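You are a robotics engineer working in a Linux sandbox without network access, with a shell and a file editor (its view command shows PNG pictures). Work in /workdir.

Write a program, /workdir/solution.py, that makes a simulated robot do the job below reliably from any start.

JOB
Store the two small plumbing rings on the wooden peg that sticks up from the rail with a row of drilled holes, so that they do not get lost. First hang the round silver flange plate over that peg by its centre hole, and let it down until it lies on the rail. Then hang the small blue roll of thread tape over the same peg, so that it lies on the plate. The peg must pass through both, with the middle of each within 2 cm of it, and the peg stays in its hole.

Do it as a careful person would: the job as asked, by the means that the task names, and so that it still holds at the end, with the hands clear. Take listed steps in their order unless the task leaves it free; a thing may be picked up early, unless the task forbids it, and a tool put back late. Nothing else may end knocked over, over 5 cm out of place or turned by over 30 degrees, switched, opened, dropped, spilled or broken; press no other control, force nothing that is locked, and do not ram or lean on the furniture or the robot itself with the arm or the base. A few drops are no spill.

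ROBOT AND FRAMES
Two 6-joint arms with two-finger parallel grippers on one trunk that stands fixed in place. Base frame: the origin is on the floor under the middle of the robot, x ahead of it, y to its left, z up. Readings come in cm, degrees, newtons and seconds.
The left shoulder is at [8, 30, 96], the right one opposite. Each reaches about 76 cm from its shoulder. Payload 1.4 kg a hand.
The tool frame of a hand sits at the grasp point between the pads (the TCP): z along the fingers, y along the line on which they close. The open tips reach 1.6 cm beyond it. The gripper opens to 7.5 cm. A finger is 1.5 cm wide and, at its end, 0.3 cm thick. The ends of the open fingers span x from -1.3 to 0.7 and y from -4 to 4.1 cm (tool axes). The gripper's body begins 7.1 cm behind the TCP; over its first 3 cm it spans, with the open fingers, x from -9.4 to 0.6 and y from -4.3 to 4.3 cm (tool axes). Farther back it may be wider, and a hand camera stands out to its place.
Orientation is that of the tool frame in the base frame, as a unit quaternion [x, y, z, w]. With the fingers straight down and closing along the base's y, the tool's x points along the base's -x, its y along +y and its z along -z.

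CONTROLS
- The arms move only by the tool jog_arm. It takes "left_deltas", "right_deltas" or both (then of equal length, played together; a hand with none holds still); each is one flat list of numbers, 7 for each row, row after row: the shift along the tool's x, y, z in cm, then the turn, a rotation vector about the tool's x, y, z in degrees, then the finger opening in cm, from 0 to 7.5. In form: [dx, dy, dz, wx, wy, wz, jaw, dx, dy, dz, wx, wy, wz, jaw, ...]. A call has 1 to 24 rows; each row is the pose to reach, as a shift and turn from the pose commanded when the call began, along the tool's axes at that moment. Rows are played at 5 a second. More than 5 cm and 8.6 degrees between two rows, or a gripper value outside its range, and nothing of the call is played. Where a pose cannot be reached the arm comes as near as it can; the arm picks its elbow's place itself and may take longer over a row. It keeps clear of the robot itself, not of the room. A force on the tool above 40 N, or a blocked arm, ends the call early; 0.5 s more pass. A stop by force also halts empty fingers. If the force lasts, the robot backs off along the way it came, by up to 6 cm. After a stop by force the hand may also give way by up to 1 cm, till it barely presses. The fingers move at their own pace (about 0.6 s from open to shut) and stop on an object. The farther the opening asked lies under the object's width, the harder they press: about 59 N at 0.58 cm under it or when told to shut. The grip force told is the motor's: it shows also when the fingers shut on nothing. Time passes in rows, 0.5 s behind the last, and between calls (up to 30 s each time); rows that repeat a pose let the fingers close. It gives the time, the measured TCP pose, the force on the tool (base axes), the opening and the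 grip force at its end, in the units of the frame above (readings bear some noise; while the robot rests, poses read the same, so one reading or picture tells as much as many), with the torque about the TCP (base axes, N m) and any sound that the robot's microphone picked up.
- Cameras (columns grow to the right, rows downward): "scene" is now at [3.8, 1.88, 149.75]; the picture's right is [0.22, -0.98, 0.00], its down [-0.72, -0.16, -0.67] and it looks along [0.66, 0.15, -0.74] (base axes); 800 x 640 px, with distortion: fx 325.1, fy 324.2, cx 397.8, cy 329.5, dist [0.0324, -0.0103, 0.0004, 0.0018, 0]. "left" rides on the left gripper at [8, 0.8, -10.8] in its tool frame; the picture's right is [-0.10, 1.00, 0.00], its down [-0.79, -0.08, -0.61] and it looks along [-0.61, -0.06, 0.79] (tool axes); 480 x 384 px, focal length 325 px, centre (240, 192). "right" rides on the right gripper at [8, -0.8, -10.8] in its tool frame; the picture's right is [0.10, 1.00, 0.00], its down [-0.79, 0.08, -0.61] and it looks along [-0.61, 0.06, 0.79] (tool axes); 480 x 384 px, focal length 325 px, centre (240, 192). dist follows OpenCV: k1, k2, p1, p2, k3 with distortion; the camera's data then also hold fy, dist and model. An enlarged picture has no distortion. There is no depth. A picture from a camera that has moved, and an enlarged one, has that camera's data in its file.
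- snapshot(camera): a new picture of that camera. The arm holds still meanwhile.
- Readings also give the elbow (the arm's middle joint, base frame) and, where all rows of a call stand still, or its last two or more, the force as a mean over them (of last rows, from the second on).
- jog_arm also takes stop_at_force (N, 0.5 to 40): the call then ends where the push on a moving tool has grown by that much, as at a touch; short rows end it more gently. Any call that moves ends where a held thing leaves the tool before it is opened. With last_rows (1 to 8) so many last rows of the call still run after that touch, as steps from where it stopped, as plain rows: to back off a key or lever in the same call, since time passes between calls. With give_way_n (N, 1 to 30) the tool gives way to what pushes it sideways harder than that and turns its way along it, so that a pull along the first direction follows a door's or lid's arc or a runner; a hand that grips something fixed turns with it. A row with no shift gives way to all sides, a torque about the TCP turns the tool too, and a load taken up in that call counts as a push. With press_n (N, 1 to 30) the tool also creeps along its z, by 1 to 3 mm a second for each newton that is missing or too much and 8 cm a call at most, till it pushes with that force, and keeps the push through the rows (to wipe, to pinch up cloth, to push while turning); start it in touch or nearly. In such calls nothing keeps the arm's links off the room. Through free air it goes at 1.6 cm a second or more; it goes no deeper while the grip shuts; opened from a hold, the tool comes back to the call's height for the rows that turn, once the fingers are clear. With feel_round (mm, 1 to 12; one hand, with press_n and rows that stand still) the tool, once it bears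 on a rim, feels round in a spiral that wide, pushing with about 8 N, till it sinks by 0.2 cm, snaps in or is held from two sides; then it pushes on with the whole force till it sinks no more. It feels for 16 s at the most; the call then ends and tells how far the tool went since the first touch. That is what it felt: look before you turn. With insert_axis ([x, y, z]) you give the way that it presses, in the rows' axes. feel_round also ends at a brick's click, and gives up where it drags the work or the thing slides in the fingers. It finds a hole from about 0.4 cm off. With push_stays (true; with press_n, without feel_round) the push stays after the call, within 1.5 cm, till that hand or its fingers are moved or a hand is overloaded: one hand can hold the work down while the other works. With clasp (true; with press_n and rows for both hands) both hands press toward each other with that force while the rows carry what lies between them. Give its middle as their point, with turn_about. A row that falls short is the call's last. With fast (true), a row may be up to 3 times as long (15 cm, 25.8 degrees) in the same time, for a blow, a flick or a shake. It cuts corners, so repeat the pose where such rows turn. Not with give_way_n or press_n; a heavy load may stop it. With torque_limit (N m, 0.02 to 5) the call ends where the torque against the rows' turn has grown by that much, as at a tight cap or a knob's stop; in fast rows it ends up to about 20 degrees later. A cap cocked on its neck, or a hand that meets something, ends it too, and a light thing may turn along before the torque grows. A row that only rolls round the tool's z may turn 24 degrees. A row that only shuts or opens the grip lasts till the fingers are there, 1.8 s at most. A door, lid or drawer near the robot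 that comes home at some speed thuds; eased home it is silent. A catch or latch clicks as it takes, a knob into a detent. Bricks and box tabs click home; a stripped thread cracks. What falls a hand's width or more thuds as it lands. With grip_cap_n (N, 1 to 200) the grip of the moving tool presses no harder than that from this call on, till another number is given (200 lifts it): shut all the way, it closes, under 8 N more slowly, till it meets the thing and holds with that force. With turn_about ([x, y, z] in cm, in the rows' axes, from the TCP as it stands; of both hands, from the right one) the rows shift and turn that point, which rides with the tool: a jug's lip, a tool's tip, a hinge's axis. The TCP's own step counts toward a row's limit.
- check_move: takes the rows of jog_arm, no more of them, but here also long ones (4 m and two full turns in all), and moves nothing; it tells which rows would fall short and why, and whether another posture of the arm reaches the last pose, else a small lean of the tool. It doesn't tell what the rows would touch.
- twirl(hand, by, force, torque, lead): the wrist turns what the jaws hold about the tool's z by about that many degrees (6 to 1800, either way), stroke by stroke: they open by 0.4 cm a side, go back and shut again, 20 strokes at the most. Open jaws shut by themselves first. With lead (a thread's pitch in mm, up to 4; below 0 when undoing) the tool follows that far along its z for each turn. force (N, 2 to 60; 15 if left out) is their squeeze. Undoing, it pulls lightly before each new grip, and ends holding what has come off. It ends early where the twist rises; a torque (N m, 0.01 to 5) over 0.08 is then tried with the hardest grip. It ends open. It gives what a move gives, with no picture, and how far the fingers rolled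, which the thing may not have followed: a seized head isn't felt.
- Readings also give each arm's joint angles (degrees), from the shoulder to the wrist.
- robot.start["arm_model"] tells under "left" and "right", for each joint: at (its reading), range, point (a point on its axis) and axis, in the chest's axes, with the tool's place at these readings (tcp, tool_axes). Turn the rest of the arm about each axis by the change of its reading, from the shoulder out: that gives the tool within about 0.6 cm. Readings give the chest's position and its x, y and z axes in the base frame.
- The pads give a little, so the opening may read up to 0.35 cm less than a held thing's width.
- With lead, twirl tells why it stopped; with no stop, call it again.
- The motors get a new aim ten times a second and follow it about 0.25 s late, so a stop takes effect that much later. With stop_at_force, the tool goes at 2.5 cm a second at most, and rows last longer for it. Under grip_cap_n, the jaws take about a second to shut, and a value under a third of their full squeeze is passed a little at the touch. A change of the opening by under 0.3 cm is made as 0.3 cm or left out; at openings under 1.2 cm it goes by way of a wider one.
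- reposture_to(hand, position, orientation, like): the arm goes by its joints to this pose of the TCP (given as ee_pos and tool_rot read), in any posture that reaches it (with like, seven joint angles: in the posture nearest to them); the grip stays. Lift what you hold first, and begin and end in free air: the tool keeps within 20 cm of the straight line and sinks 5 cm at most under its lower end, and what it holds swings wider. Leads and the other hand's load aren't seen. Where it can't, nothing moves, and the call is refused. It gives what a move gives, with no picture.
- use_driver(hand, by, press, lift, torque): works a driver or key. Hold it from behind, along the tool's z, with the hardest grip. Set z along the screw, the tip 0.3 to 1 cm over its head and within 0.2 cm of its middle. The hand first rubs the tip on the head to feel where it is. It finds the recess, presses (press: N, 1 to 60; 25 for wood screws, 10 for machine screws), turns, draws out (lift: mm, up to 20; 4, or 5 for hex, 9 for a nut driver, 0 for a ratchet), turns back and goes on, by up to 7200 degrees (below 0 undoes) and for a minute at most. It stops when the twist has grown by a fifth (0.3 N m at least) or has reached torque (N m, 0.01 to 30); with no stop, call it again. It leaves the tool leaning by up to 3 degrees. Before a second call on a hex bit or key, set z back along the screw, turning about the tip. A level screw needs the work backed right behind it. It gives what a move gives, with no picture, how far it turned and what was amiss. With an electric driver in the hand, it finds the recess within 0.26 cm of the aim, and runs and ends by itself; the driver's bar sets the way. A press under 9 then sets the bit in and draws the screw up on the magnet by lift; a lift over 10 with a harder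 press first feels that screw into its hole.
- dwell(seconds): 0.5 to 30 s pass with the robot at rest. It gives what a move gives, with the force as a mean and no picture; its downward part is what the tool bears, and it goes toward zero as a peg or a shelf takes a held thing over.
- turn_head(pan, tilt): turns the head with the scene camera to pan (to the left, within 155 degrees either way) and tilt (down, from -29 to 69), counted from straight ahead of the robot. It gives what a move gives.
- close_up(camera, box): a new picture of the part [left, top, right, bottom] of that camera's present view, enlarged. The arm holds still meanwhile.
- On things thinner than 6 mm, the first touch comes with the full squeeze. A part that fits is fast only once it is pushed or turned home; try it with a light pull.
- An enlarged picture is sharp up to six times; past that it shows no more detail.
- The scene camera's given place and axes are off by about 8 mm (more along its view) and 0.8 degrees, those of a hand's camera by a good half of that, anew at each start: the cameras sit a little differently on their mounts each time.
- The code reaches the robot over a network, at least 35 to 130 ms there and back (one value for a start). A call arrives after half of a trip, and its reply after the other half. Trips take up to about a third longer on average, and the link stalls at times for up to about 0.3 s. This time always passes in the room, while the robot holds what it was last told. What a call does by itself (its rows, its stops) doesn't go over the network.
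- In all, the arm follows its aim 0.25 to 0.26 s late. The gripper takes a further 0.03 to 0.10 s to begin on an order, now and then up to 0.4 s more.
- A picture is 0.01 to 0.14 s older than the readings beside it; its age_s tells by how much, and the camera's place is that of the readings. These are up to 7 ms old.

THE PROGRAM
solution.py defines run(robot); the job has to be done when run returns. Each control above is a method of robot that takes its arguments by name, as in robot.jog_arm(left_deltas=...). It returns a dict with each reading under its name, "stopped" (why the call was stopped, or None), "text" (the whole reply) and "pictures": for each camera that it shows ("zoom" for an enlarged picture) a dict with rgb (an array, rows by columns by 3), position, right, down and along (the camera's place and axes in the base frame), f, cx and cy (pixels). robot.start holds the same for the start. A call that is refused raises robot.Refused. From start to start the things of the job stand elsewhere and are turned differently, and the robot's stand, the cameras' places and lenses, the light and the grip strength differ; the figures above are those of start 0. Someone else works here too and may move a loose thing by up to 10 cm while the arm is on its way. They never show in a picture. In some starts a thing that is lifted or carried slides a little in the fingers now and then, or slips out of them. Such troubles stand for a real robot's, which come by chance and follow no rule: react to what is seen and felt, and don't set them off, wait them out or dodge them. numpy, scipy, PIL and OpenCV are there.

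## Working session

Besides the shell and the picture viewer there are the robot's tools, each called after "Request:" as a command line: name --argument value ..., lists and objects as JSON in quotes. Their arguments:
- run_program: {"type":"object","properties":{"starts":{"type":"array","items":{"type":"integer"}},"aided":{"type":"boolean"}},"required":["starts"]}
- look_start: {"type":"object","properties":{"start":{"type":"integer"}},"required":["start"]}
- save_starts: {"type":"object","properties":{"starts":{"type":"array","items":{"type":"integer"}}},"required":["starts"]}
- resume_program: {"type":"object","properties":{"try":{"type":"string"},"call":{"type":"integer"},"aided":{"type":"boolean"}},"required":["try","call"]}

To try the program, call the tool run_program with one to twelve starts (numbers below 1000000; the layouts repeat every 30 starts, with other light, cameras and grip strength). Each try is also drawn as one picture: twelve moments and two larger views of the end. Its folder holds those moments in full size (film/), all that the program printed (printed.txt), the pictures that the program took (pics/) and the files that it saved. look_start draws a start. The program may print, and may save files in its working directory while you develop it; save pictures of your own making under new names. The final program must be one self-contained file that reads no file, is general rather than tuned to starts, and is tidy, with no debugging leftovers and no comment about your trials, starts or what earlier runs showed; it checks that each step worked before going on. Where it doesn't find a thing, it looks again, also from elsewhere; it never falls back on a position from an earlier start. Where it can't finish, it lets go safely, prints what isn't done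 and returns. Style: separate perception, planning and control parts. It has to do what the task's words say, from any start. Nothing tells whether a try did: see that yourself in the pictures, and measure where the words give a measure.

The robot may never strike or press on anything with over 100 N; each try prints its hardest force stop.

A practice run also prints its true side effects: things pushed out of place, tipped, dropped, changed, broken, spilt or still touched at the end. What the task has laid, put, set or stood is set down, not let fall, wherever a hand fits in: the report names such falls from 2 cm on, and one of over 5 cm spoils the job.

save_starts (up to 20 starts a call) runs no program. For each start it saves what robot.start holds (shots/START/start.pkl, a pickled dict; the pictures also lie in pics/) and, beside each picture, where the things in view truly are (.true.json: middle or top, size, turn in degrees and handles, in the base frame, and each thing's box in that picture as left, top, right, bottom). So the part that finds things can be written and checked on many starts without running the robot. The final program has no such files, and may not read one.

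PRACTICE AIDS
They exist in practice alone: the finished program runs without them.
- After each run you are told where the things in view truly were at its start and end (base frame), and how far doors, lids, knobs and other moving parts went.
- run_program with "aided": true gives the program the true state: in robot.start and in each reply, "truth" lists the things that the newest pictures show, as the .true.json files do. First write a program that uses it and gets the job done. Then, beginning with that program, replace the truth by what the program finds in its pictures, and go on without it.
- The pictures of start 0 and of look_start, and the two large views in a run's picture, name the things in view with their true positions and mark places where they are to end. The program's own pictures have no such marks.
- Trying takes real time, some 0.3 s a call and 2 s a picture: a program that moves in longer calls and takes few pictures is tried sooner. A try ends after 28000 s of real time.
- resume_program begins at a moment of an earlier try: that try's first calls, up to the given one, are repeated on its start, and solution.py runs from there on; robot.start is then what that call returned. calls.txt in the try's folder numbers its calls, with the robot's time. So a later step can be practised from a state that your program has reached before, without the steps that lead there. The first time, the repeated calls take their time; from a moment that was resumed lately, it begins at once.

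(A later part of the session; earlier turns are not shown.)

```bash
cd /workdir; cat src/p7*.py
```

```text
# --------------------------------------------------------------------------
# Control: the job
# --------------------------------------------------------------------------

class Setback(Exception):
    """A step did not work; the hand is to let go safely and look again."""


class Job:
    def __init__(self, robot):
        self.head = Head(robot)
        self.left, self.right = Hand(robot, "left"), Hand(robot, "right")
        self.hand = self.left
        self.layout = None
        self.front = np.inf           # the nearest x at which the bench is known to bear a ring
        self.stored = []              # the rings last seen in their places on the peg
        self.ring = self.held = None  # the ring in the fingers, and its pose in the tool's frame

    # ---- getting about

    def go(self, goal, pace=3.0):
        way = plan_carry(self.hand, self.layout, goal, self.ring, self.held) if self.layout else [goal]
        self.hand.travel(*way, pace=pace)

    def park(self):
        rest = Pose(self.hand.home.origin + [3, 0, 12], tool_axes(0, 25))
        if np.linalg.norm(self.hand.pose.origin - rest.origin) > 3:
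            if self.hand.pose.origin[0] < rest.origin[0] + 2:
                self.hand.travel(rest, pace=3)
            else:
                self.go(rest)

    def use(self, hand):
        if hand is not self.hand:
            self.park()
            self.hand = hand
            self.park()
        if not hand.calibrated:
            hand.calibrate()

    # ---- looking round

    def survey(self):
        """Find the rail and the rings with the scene camera, and check them against the hand's."""
        self.use(self.left)
        self.park()
        overview = self.head.look(WORK_AREA[0], 45)
        found = search_rail(overview, self.head.look, self.layout and (self.layout.rail, self.layout.rail_pose))
        if found is None:
            raise Setback("the rail with the peg is not to be seen")
        self.layout = layout = Layout(found[0], upright(found[1]))
        rings = {ring: search_ring(overview, ring, layout.bench_height, self.head.look) for ring in RINGS}
        peg = layout.peg
        self.inspect(1.5, 2.5)
        for ring, pose in rings.items():
            if pose is not None and ring not in self.stored:
                layout.rings[ring] = Pose(pose.origin + layout.peg - peg, pose.axes if pose.lean > 10 else None)
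                self.front = min(self.front, layout.rings[ring].origin[0])
        plate = layout.rings.get(PLATE)
        if ROLL not in layout.rings and plate and 0.7 < plate.origin[2] - layout.bench_height < 2.5:
            layout.rings[ROLL] = Pose(np.r_[plate.origin[:2], layout.bench_height])

    def see_rail(self, view, shift, lean):
        for ring in self.stored:
            view.cover(ring.hull(self.layout.seat(ring)))
        seen = find_rail(view, self.layout.rail, self.layout.rail_pose, shift, lean)
        if seen is None:
            raise Setback("the rail is not where it was")
        self.layout.rail_pose = self.hand.level_by(seen)

    def inspect(self, shift, lean):
        """Look at the peg from close by, and note which rings lie in their places on it."""
        hand, layout = self.hand, self.layout
        pose = pointing_at(hand, layout.peg + (PEG.height + 2) * UP, 47)
        self.go(pose.shifted(-7 * ahead(pose.axes)))
        self.see_rail(hand.look(), shift, lean)
        view, self.stored = hand.look(), []
        for ring in RINGS[::-1]:
            seen = find_ring(view, ring, layout.seat(ring), 0.4, 1.5)
            if seen is not None and layout.is_seated(ring, seen):
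                layout.rings[ring] = seen
                self.stored.append(ring)
                view.cover(ring.hull(seen))

    def see_lying(self, ring, shift, lean):
        view, expected = self.hand.look(), self.layout.rings[ring]
        seen = find_ring(view, ring, expected, shift, lean) or find_ring(view, ring, expected, 1.5, 12)
        if seen is None:
            raise Setback(f"the {ring.name} is not where it was")
        if seen.lean < 7:
            seen = self.hand.level_by(seen)
        self.layout.rings[ring] = seen
        return seen

    def holds(self, ring):
        return abs(self.hand.reading("opening") - ring.width + 0.15) < 0.3

    def see_held(self):
        """Find how the ring sits in the fingers now; give the view, with the ring masked out."""
        ring, hand = self.ring, self.hand
        if not self.holds(ring):
            raise Setback(f"the {ring.name} has slipped out of the fingers")
        view, expected = hand.look(), hand.pose @ self.held
        seen = find_ring(view, ring, expected, 0.3, 2) or find_ring(view, ring, expected, 0.7, 10)
        if seen is None:
            raise Setback(f"the {ring.name} is not to be seen between the fingers")
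        self.held = hand.pose.inverse() @ seen
        view.cover(ring.hull(seen))
        return view

    def see_over_peg(self, shift=0.4, lean=1.0):
        """Where the held ring is, counted from the foot of the peg."""
        self.see_rail(self.see_held(), shift, lean)
        return self.hand.pose.place(self.held.origin) - self.layout.peg

    # ---- taking a ring and setting it down

    def straddle(self, grip):
        """Bring the open fingertips down on either side of a ring; give the tool's axes."""
        hand, ring = self.hand, grip.ring

        def plan():
            axes = plan_grasp(hand, self.layout, grip)
            if axes is None:
                raise Setback(f"there is no way to the {ring.name}")
            return axes

        axes = plan()
        hand.grip(grip.opening)
        self.go(tips_at(self.layout.rings[ring].origin + 4.5 * UP - 2.5 * ahead(axes), axes))
        lying, axes = self.see_lying(ring, 1.5, 2), plan()
        for height, play in ((ring.shape.height + 1.7, 0.45), (ring.shape.height + 0.4, 0.3), (grip.height, 0.25)):
            for _ in range(4):
                hand.nudge(tips_at(lying.place(height * UP), axes))
                lying = self.see_lying(ring, 0.5, 1.2)
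                miss = lying.local(hand.pose.place(TIP)) - height * UP
                if np.linalg.norm(flat(miss)) < play and miss[2] < play + 0.1:
                    break
        if np.linalg.norm(flat(miss)) > 0.7 or miss[2] > 0.7:
            raise Setback(f"the fingers do not get round the {ring.name}")
        return axes

    def seize(self, grip):
        """Try once to take a ring and lift it; tell whether it came along."""
        hand, ring = self.hand, grip.ring
        axes = self.straddle(grip)
        lying = self.layout.rings[ring]
        press = grip.press * (UP + 0.6 * ahead(axes))
        if grip.press:
            hand.nudge(tips_at(lying.place(grip.height * UP) - press, axes))
        hand.grip(ring.width + 0.45)
        hand.grip(ring.width - 1.2, grip.force)
        closed = self.holds(ring)
        self.held = hand.pose.inverse() @ lying
        hand.nudge(hand.pose.shifted(2.6 * UP + press), pace=0.3)
        if not (closed and self.holds(ring)):
            hand.grip(grip.opening)
            return False
        self.ring = ring
        self.see_held()
        return True

    def take(self, grip):
        if not any(self.seize(grip) for _ in range(5)):
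            raise Setback(f"the {grip.ring.name} does not stay in the fingers")

    def put_down(self, point, axes):
        """Carry the held ring to a point, and let go of it there."""
        hand = self.hand
        lean = Pose(point, axes @ self.held.axes).lean
        point = point + self.ring.shape.radius * np.sin(np.radians(lean)) * UP
        self.go(holding_at(point + 2 * UP, axes, self.held), pace=1.2)
        for _ in range(3):
            if not self.holds(self.ring):
                raise Setback(f"the {self.ring.name} has slipped out of the fingers")
            if hand.pose.place(self.held.origin)[2] < point[2] + 0.4:
                break
            hand.nudge(holding_at(point - 0.3 * UP, axes, self.held))
        self.release()

    def release(self):
        hand = self.hand
        self.layout.rings[self.ring] = upright(hand.pose @ self.held)
        hand.grip(min(self.ring.width + 1.5, WIDE_OPEN))
        self.ring = None
        hand.nudge(hand.pose.shifted(3.5 * UP))

    def move(self, grip, hand, point):
        self.use(hand)
        self.take(grip)
        axes = plan_holding(hand, self.held, point + 2 * UP)
        if axes is None:
            raise Setback(f"the {grip.ring.name} sits askew in the fingers")
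        self.put_down(point, axes)

    # ---- hanging it over the peg

    def hang(self):
        hand, layout, ring = self.hand, self.layout, self.ring
        axes = plan_holding(hand, self.held, layout.peg + (PEG.height + 1.5) * UP)
        if axes is None:
            raise Setback(f"the {ring.name} sits askew in the fingers")

        def over_peg(height, short=0.0):
            return holding_at(layout.peg + height * UP - short * ahead(axes), axes, self.held)

        self.go(over_peg(PEG.height + 2.3, 7.5), pace=1.5)
        self.see_over_peg(1.2, 2)
        hand.travel(over_peg(PEG.height + 2.3), pace=1)
        offset = self.see_over_peg()
        for _ in range(4):
            if np.linalg.norm(flat(offset)) < 0.2:
                break
            hand.nudge(over_peg(PEG.height + 1.6))
            offset = self.see_over_peg()
        for _ in range(10):
            hand.nudge(over_peg(max(offset[2] - 1.1, ring.seat - 0.1)))
            offset = self.see_over_peg()
            lowest = min(ring.hull(hand.pose @ self.held)[:, 2].min(), hand.pose.place(TIP)[2] - 0.2)
            if lowest < layout.peg[2] + ring.seat + 0.2:
                break
        else:
            raise Setback(f"the {ring.name} does not go down the peg")
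        self.release()

    # ---- the steps of the job

    def nearest_hand(self, ring):
        left, right = (least_tilt(hand, self.layout.rings[ring].origin + UP) for hand in (self.left, self.right))
        return self.left if left <= max(right, 44) else self.right

    def shift_roll(self, hands, near):
        spot = plan_spot(hands, self.layout, ROLL, near, self.front)
        if spot is None:
            raise Setback(f"there is no room for the {ROLL.name}")
        self.move(ROLL_GRIP, self.nearest_hand(ROLL), spot)
        self.see_lying(ROLL, 1.0, 2)

    def stand_plate_on_roll(self):
        layout, hand = self.layout, self.nearest_hand(PLATE)
        plate, roll = layout.rings[PLATE], layout.rings[ROLL]
        touching = np.linalg.norm(flat(plate.origin - roll.origin)) < 5.9
        if not touching and (roll.lean > 7 or not is_good_spot({hand, self.left}, layout, ROLL, roll.origin, self.front)):
            self.shift_roll({hand, self.left}, plate.origin)
        self.move(LIGHT_GRIP, hand, layout.rings[ROLL].place(TAPE.height * UP))

    def store(self, grip):
        self.use(self.left)
        self.take(grip)
        self.hang()
        self.stored.append(grip.ring)
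        self.inspect(0.6, 1.5)
        if grip.ring not in self.stored:
            raise Setback(f"the {grip.ring.name} does not lie in its place")

    def work(self):
        self.survey()
        for ring in RINGS:
            if ring not in self.layout.rings:
                raise Setback(f"the {ring.name} is not to be seen")
        if not self.stored:
            if not self.layout.plate_is_on_roll:
                self.stand_plate_on_roll()
            self.store(FIRM_GRIP)
        if ROLL not in self.stored:
            if plan_grasp(self.left, self.layout, ROLL_GRIP) is None:
                self.shift_roll({self.left, self.right}, self.layout.rings[ROLL].origin)
            self.store(ROLL_GRIP)

    def let_go(self):
        """Set down whatever the hand still holds."""
        hand, ring = self.hand, self.ring
        if ring and self.holds(ring):
            offset = hand.pose.place(self.held.origin) - self.layout.peg
            spot = plan_spot([hand], self.layout, ring, self.layout.rings[ring].origin, self.front)
            if spot is None or (np.hypot(*offset[:2]) < 0.8 and offset[2] < PEG.height - 0.5):
                self.release()
            else:
                axes = plan_holding(hand, self.held, spot + 2 * UP)
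                self.put_down(spot, hand.pose.axes if axes is None else axes)
        self.ring = None
        hand.grip(WIDE_OPEN)
```

```bash
cd /workdir; cat exp_edge.py devjob.py devrun.py dev.py t15.py
```

```text
from devjob import *
import json
def hook(j,axes=None):
    H=j.hand; L=j.layout
    if axes is None:
        p=L.rings[PLATE].origin
        axes=pointing_at(H,p,max(36,least_tilt(H,p))).axes
    H.grip(0,15)
    j.go(tips_at(L.rings[PLATE].origin+4.5*UP-1.5*ahead(axes),axes))
    lying=j.see_lying(PLATE,1.5,2)
    for height,play in((2.4,.35),(1.3,.25)):
        for _ in range(3):
            H.nudge(tips_at(lying.place(height*UP),axes)); lying=j.see_lying(PLATE,.5,1.2)
            miss=lying.local(H.pose.place(TIP))-height*UP
            if np.linalg.norm(flat(miss))<play: break
    H.nudge(tips_at(lying.place(-.7*UP)-.2*ahead(axes),axes)); lying=j.see_lying(PLATE,.5,1.2)
    if 0: P(' hook',rel(H,lying.origin),j.st(),j.tt())
def drag(j,goal):
    H=j.hand; L=j.layout
    for k in range(7):
        t=np.array(tr(j.R,'pipe flange')[0]); d=flat(goal-t)
        if abs(d[0])<.11 and abs(d[1])<1: break
        if d[0]<-3: d[0]+=.5
        H._follow([H.command.shifted(d)],.5)
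        L.rings[PLATE]=Pose(np.r_[H.pose.place(TIP)[:2],L.rings[PLATE].origin[2]])
        lying=j.see_lying(PLATE,.7,1.2)
        if 0: P('  drag',d[:2],tr(j.R,'pipe flange'),rel(H,lying.origin),H.reading('wrist_force'))
    H._follow([H.read_pose.shifted([0.2,0,0])],.4); a=tr(j.R,'pipe flange')[0]; p=H.pose
    H._follow([H.command.shifted([0.3,0,3.5])],.4); j.see_lying(PLATE,.7,1.2); P(' out',t,a,tr(j.R,'pipe flange'),H.pose.origin-p.origin)
def chord(j,edge,force,depth=1.2):
    H=j.hand; L=j.layout; axes=tool_axes(0,43); d=tr(j.R,'pipe flange')[0][0]-edge
    H.grip(7.5); X=np.array([1.,0,0])
    lying=L.rings[PLATE]
    H.travel(tips_at(lying.origin+3*UP-(d+2.5)*X,axes),pace=1.5); lying=j.see_lying(PLATE,1,1.5)
    rs=[]
    for h,b in((-depth,d+2),(-depth,d+1.5),(-depth,d+.1)):
        H.nudge(tips_at(lying.origin+h*UP-b*X,axes)); lying=j.see_lying(PLATE,.5,1.2); rs.append(rel(H,lying.origin)[::2])
    r=rel(H,lying.origin); F=H.reading('wrist_force')
    H.grip(6.5); H.grip(3.2,force); op=H.reading('opening'); gf=H.reading('gripper_force')
    j.held=H.pose.inverse()@lying
    H._follow([H.read_pose,H.read_pose.shifted(3.5*UP),H.read_pose.shifted(3.5*UP+4*X)],.4)
    ok=H.reading('opening')>op-.3 and op>3.5
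    P('CHORD d %.1f'%d,force,*rs,F,op,gf,'->',ok,j.st(),j.tt())
    if ok:
        p=H.pose; H.travel(p.shifted([2,3,2]),p.shifted([0,-3,0]),p,pace=1.5); H.look()
        P('   carried',j.st(),j.tt())
        H.nudge(holding_at(lying.origin+4*X+.8*UP,H.pose.axes,j.held)); L.rings[PLATE]=Pose(lying.origin+4*X)
    H.grip(7.5); H.nudge(H.pose.shifted(3.5*UP))
def run(robot):
    robot=Rec(robot); j=J(robot); j.V=False
    try:
        t=tr(robot,'pipe flange')[0]; edge=t[0]-7.6; y=t[1]
        j.survey()
        for d,force in((2.1,15),(1.7,15),(1.7,35),(1.35,15),(1.35,35),(1.1,15)):
            try:
                hook(j); drag(j,np.array([edge+d,y,0])); chord(j,edge,force)
            except Setback as e:
                P('SETBACK',e,j.st(),j.tt()); j.hand.grip(7.5); j.survey()
            if tr(robot,'pipe flange') is None or tr(robot,'pipe flange')[0][2]<80: break
    finally: robot.save()
from devrun import *
import traceback
class J(Job):
    def __init__(s,robot): Job.__init__(s,robot); s.R=robot; s.V=True
    def st(s): H=s.hand; return f"{H.name[0]} t{H.reply['time']:.0f} tr{tilt_roll(H).round(0)} op{H.reading('opening')} {H.reading('gripper_force')}N el{H.reading('joint angles')[3]:.0f}"
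    def tt(s): 
        o=[]
        for n in TN.values():
            t=tr(s.R,n); o.append(f"{t[0]}{t[1] or ''}" if t else '-')
        return ' '.join(o)
    def survey(s):
        s.R.tag='survey'; Job.survey(s); P('survey',[(p.origin.round(1),round(p.lean)) for p in s.layout.rings.values()],s.tt())
    def straddle(s,grip):
        s.R.tag='straddle'; n=len(s.R.log)
        try: return Job.straddle(s,grip)
        finally: s.rel=rel(s.hand,s.layout.rings[grip.ring].origin); s.n=(len(s.R.log)-n)//2
    def seize(s,grip):
        ok=Job.seize(s,grip); P('seize',grip.ring.name[:4],grip.force,s.n,s.rel,rel(s.hand,s.hand.pose.place(s.held.origin)) if ok else 'FAIL',s.st()); return ok
    def put_down(s,p,a):
        s.R.tag='put'; Job.put_down(s,p,a); P('put',p.round(1),s.st(),s.tt())
    def see_over_peg(s,*a):
        s.R.tag='hang'
        o=Job.see_over_peg(s,*a); t=tr(s.R,TN[s.ring.name]); g=tr(s.R,'joining peg')
        if s.V: P('  both',o,'true',t and g and np.array(t[0])-g[0]+[0,0,.3-s.ring.shape.height/2],t and t[1],'lean %.0f sup %.2f'%((s.hand.pose@s.held).lean,loc.last.support),s.st())
        return o
    def inspect(s,*a):
        s.R.tag='inspect'; Job.inspect(s,*a); 
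        if s.stored: P('inspect',[(r.name[:4],s.layout.rings[r].origin-s.layout.peg) for r in s.stored],round(loc.last.support,2))
def drive(robot,cls=J,rounds=12):
    robot=Rec(robot)
    try:
        j=cls(robot)
        for k in range(rounds):
            try: j.work(); break
            except Setback as e:
                P('SETBACK',e,j.st(),j.tt())
                try: j.let_go()
                except Setback as e: P('SETBACK2',e); j.let_go()
        j.park(); P('END',j.st(),j.tt())
    finally: robot.save()
import sys,time; sys.path.insert(0,'/workdir')
from lib import Rec,truth
import sol
from sol import *
np.set_printoptions(linewidth=250,suppress=True,precision=2)
out=open('dbg.txt','w',1)
def P(*a): print(*a,file=out)
TN={'flange plate':'pipe flange','roll of tape':'thread tape'}
def tr(robot,name):
    for n,kw,r in robot.log[::-1]:
        if 'truth' in r:
            t=truth(r,name)
            return (t['centre'],t['tilt']) if t else None
_locate=sol.locate
def loc(*a,**k):
    f=_locate(*a,**k); loc.last=f; return f
sol.locate=loc
def rel(H,p):
    a=ahead(H.pose.axes); d=H.pose.place(TIP)-p; return np.array([d@a,d@np.cross(UP,a),d[2]])
def tilt_roll(H):
    R=H.pose.axes; return np.degrees([np.arccos(-R[2,2]),np.arcsin(R[2,1])])
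import pickle,glob,cv2,numpy as np
def load(run): return pickle.load(open(glob.glob(f'/workdir/runs/{run}/log.pkl')[0],'rb'))
def pics(log):
    for i,(n,kw,r) in enumerate(log):
        for c,p in r.get('pictures',{}).items():
            yield i,kw.get('tag','start'),kw.get('camera',c),c,p,r
def tr(log,name,i=None):
    for n,kw,r in (log if i is None else log[:i+1][::-1]):
        for t in r.get('truth',[]):
            if t['name']==name: return t
def sheet(ims,cols,W,out='/workdir/pics/m.png'):
    o=[]
    for lab,im in ims:
        im=cv2.resize(np.ascontiguousarray(im),(W,W*4//5),interpolation=cv2.INTER_AREA if im.shape[1]>W else cv2.INTER_CUBIC)
        cv2.putText(im,str(lab),(5,18),0,0.5,(0,0,0),3); cv2.putText(im,str(lab),(5,18),0,0.5,(255,255,0),1); o.append(im)
    while len(o)%cols: o.append(o[0]*0)
    cv2.imwrite(out,np.vstack([np.hstack(o[i:i+cols]) for i in range(0,len(o),cols)])[:,:,::-1])
from dev import *
import sys
log=load(sys.argv[1]); t0,t1=float(sys.argv[2]),float(sys.argv[3])
for i,(n,kw,r) in enumerate(log):
    if 'time' in r and t0<=r['time']<=t1:
        h='left' if 'left_deltas' in kw else 'right' if 'right_deltas' in kw else None
        if h:
            d=np.array(kw[h+'_deltas']).reshape(-1,7)
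            print(i,round(r['time'],1),h[0],len(d),'jaw %.2f'%d[-1,6],kw.get('grip_cap_n',''),'pos',r[h+'_ee_pos'],'op',r[h+'_opening'],r[h+'_gripper_force'],'F',r[h+'_wrist_force'],r['stopped'] or '',tr(log,'pipe flange',i)['centre'])
```

View /workdir/start0/pics/000_scene.png

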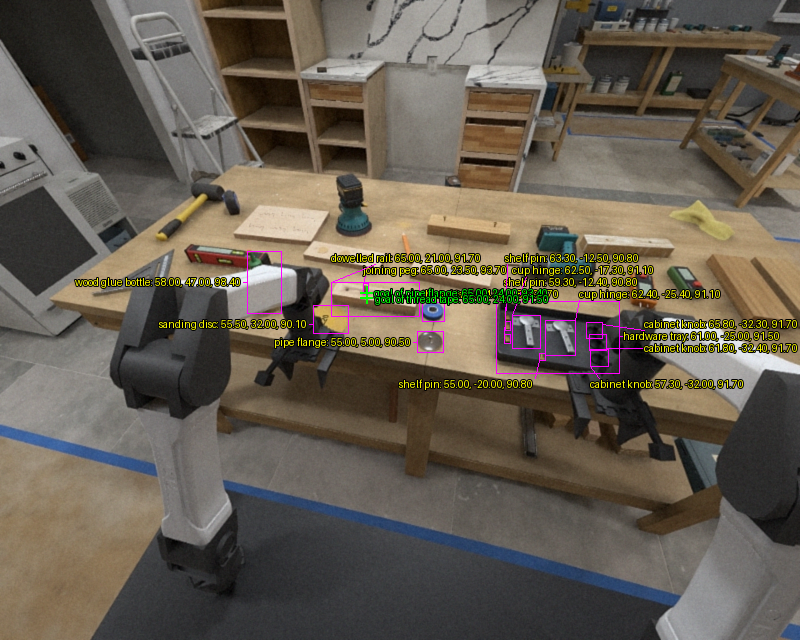

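```bash
cd /workdir; cat lib.py | head -60; ls shots | tr '\n' ' '; cat list.py; cat runs/027*/dbg.txt | cut -c1-220 | head -40
```

```text
import numpy as np, pickle
from scipy.spatial.transform import Rotation as Rot
from scipy.optimize import least_squares
BASE=np.array([6.,30.])
def tool_rot(az,tilt,roll=0):
    a,t=np.radians([az,tilt])
    z=np.array([np.sin(t)*np.cos(a),np.sin(t)*np.sin(a),-np.cos(t)])
    y=np.array([-np.sin(a),np.cos(a),0])
    return np.column_stack([np.cross(y,z),y,z])@Rot.from_euler('z',roll,degrees=True).as_matrix()
def azim(p): return np.degrees(np.arctan2(p[1]-BASE[1],p[0]-BASE[0]))
class Kin:
    def __init__(s,start,hand='left'):
        m=start['arm_model'][hand]; s.at=np.array(m['at']); s.pt=np.array(m['point'])+start['chest position']; s.ax=np.array(m['axis'])
        s.tcp=np.array(m['tcp'])+start['chest position']; s.R=np.array(m['tool_axes']).T; s.rng=np.array(m['range'])
    def fk(s,q):
        p=s.tcp.copy(); R=s.R.copy()
        for i in range(6,-1,-1):
            if i==2: continue
            r=Rot.from_rotvec(s.ax[i]/np.linalg.norm(s.ax[i])*np.radians(q[i]-s.at[i])).as_matrix()
            p=s.pt[i]+r@(p-s.pt[i]); R=r@R
        return p,R
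    def ik(s,p,R,q0=None):
        idx=[0,1,3,4,5,6]
        def f(x):
            q=np.zeros(7); q[idx]=x; pp,RR=s.fk(q)
            return np.r_[pp-p,Rot.from_matrix(RR@R.T).as_rotvec()*20]
        q0=s.at if q0 is None else q0
        lo=s.rng[idx,0].copy(); lo[2]=14
        r=least_squares(f,np.array(q0)[idx],bounds=(lo,s.rng[idx,1]))
        q=np.zeros(7); q[idx]=r.x
        return q,np.linalg.norm(r.fun)
def px(p,X):
    d=np.array(X)-p['position']; z=d@p['along']
    return np.array([p['cx']+p['f']*(d@p['right'])/z, p['cy']+p['f']*(d@p['down'])/z])
class Arm:
    def __init__(s,robot,hand='left'):
        s.robot=robot; s.hand=hand; s.r=robot.start; s.jaw=7.5; s.log=[]
        s.cp,s.cR=s.p.copy(),s.R.copy()
    @property
    def p(s): return np.array(s.r[s.hand+'_ee_pos'])
    @property
    def R(s): return Rot.from_quat(s.r[s.hand+'_tool_rot']).as_matrix()
    def cmd(s,p,R=None,jaw=None,step=3.,hold=0,**kw):
        R=s.cR if R is None else R
        jaw=s.jaw if jaw is None else jaw
        d=s.cR.T@(np.array(p)-s.cp); w=np.degrees(Rot.from_matrix(s.cR.T@R).as_rotvec())
        n=max(1,int(np.ceil(max(np.linalg.norm(d)/step,np.linalg.norm(w)/6))))
        rows=[np.r_[d*k/n,w*k/n,jaw] for k in range(1,n+1)]
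        rows+=[rows[-1]]*hold
        s.r=s.robot.jog_arm(**{s.hand+'_deltas':[float(v) for v in np.concatenate(rows)]},**kw)
        s.cp,s.cR,s.jaw=np.array(p,float),R,jaw
        s.show()
        return s.r
    def show(s):
        r=s.r;h=s.hand
        print('t',r['time'],'cmd',s.cp.round(2),'err',(s.p-s.cp).round(2),'rot',np.degrees(Rot.from_matrix(s.cR.T@s.R).as_rotvec()).round(1),'F',r[h+'_wrist_force'],'T',r[h+'_ft_torque'],'jaw',r[h+'_opening'],r[h+'_gripper_force'],'q',r[h+'_joint angles'],r['stopped'] or '')
    def go(s,p,R=None,**kw):
        R=s.R if R is None else R
        return s.cmd(s.cp+np.array(p)-s.p,R@s.R.T@s.cR,**kw)
def truth(r,n):
0 1 10 11 12 13 14 15 16 17 18 19 2 20 21 22 23 24 25 26 27 28 29 3 4 5 6 7 8 9 import json,pickle,sys,os
for s in sorted(map(int,os.listdir('shots'))):
    t=json.load(open(f'shots/{s}/pics/000_scene.true.json'))['things']
    d=pickle.load(open(f'shots/{s}/start.pkl','rb'))
    print('==',s,d['head pan, tilt'],d['left_ee_pos'],d['right_ee_pos'],d['chest position'], d['pictures']['scene']['f'], d['pictures']['scene']['position'])
    for n in ["fitter's bench top",'pipe flange','thread tape','joining peg','dowelled rail','wood glue bottle','sanding disc','hardware tray']:
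        for x in t:
            if x['name']==n: print('   ',n,x.get('centre',x.get('top')),x['size'],x['yaw'])
    print('    others',sorted(set(x['name'] for x in t)-set(["fitter's bench top",'pipe flange','thread tape','joining peg','dowelled rail','wood glue bottle','sanding disc','hardware tray','cabinet knob','shelf pin','cup hinge'])))
survey [(array([55.1, -0.3, 89.4]), 0), (array([56.6, 14.5, 89.5]), 0)] [55.0, 0.0, 90.5] [56.6, 14.8, 90.7]
 out [49.5  0.  90.5] [49.4, 0.0, 90.5] ([49.4, 0.0, 90.5], 0) [ 0.3  -0.09  3.04]
CHORD d 2.0 15 [-4.41 -0.03] [-3.62 -1.58] [-2.94 -1.33] [-6.3, 3.9, -0.1] 3.23 0.4 -> False l t66 tr[43. -1.] op3.22 0.1N el67 [50.5, -0.3, 90.5] [56.6, 14.8, 90.7]
 out [49.2  0.2 90.5] [49.2, 0.3, 90.5] ([49.2, 0.3, 90.5], 0) [ 0.3  -0.09  2.94]
CHORD d 1.8 15 [-4.27 -0.01] [-3.58 -1.67] [-2.63 -1.35] [-5.1, 3.2, 1.7] 3.23 0.5 -> False l t120 tr[42. -1.] op3.23 0.0N el67 [50.5, -0.2, 90.5] [56.6, 14.8, 90.7]
 out [49.1  0.2 90.5] [49.0, 0.2, 90.5] ([49.0, 0.2, 90.5], 0) [ 0.37 -0.06  2.96]
CHORD d 1.6 35 [-4.18 -0.2 ] [-3.28 -1.72] [-2.51 -1.17] [-5.8, 2.9, -0.2] 3.2 0.3 -> False l t176 tr[42. -0.] op3.2 0.1N el66 [50.5, -0.4, 90.5] [56.6, 14.8, 90.7]
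 out [48.8  0.2 90.5] [48.7, 0.2, 90.5] ([48.7, 0.2, 90.5], 0) [ 0.3  -0.08  2.89]
CHORD d 1.3 15 [-3.67 -0.2 ] [-3.03 -1.54] [-2.19 -1.29] [-5.4, 2.4, 0.7] 3.18 0.0 -> False l t233 tr[42. -0.] op3.17 0.1N el67 [50.5, -0.4, 90.5] [56.6, 14.8, 90.7]
 out [48.8  0.1 90.5] [48.7, 0.2, 90.5] ([48.7, 0.2, 90.5], 0) [ 0.25 -0.03  2.79]
CHORD d 1.3 35 [-3.83 -0.2 ] [-2.89 -1.8 ] [-2.19 -1.19] [-3.3, 1.2, 0.6] 3.23 0.0 -> False l t288 tr[42. -0.] op3.23 0.1N el66 [53.7, 0.4, 90.5] [56.6, 14.8, 90.7]
 out [48.6 -0.1 90.5] [48.5, 0.0, 90.5] ([48.5, 0.0, 90.5], 0) [0.17 0.04 2.69]
CHORD d 1.1 15 [-3.21 -0.23] [-2.87 -1.61] [-1.98 -1.42] [-5.8, 4.2, -0.5] 5.72 14.9 -> True l t346 tr[42. -0.] op5.71 14.0N el66 [52.7, -0.4, 94.4]1 [56.6, 14.8, 90.7]
   carried l t349 tr[42.  0.] op5.7 13.5N el66 [52.8, -0.3, 93.7]1 [56.6, 14.8, 90.7]
survey [(array([60.1, -5.6, 90.7]), 0), (array([58.6,  5. , 90.9]), 0)] [60.0, -5.0, 90.5] [58.7, 5.6, 90.7]
 out [ 57.  -11.9  90.5] [57.0, -11.9, 90.5] ([57.0, -11.9, 90.5], 0) [0.46 0.05 3.47]
CHORD d 4.6 15 [-8.49  0.96] [-6.37 -0.54] [-7.89 -0.35] [0.0, 1.7, 2.2] 3.22 0.1 -> False l t128 tr[42. -0.] op3.22 0.0N el124 [57.0, -11.9, 90.5] [58.7, 5.6, 90.7]
SETBACK the flange plate is not where it was l t140 tr[36. -0.] op0.02 0.0N el109 [57.0, -11.9, 90.5] [58.7, 5.6, 90.7]
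survey [(array([ 57.1, -12.5,  90.8]), 0), (array([58.5,  5.1, 91. ]), 0)] [57.0, -11.9, 90.5] [58.7, 5.6, 90.7]
 out [54.1 -5.1 90.5] [54.0, -5.1, 90.5] ([54.0, -5.1, 90.5], 0) [ 0.31 -0.02  2.52]
CHORD d 1.6 35 [-3.86 -0.68] [-3.69 -1.2 ] [-2.39 -1.65] [-8.7, 6.7, 0.6] 3.15 0.9 -> False l t209 tr[40.  1.] op3.15 0.2N el26 [56.9, -5.5, 90.5] [58.7, 5.6, 90.7]
 out [53.8 -5.1 90.5] [53.6, -5.0, 90.5] ([53.6, -5.0, 90.5], 0) [ 0.42 -0.07  3.68]
CHORD d 1.2 15 [-3.34  0.26] [-2.92 -1.16] [-1.93 -1.72] [-7.4, 4.3, -0.7] 5.66 8.7 -> True l t280 tr[42.  1.] op5.63 14.4N el29 [57.6, -5.0, 94.3]1 [58.7, 5.6, 90.7]
   carried l t284 tr[41.  2.] op5.63 14.2N el30 [57.3, -4.9, 93.1]1 [58.7, 5.6, 90.7]
 out [53.7 -4.9 90.5] [53.7, -4.9, 90.5] ([53.7, -4.9, 90.5], 0) [ 0.46 -0.12  3.7 ]
CHORD d 1.3 35 [-3.78  0.29] [-2.77 -1.76] [-2.07 -1.46] [-6.5, 4.7, -0.7] 3.22 0.9 -> False l t350 tr[42.  1.] op3.22 0.1N el22 [58.6, -5.2, 90.5] [58.7, 5.6, 90.7]
SETBACK the flange plate is not where it was l t406 tr[40.  3.] op0.0 0.0N el93 [59.0, -5.7, 90.5] [58.7, 5.6, 90.7]
survey [(array([59.2, -6.4, 90.8]), 0), (array([58.6,  5. , 91. ]), 0)] [59.0, -5.7, 90.5] [58.7, 5.6, 90.7]
```

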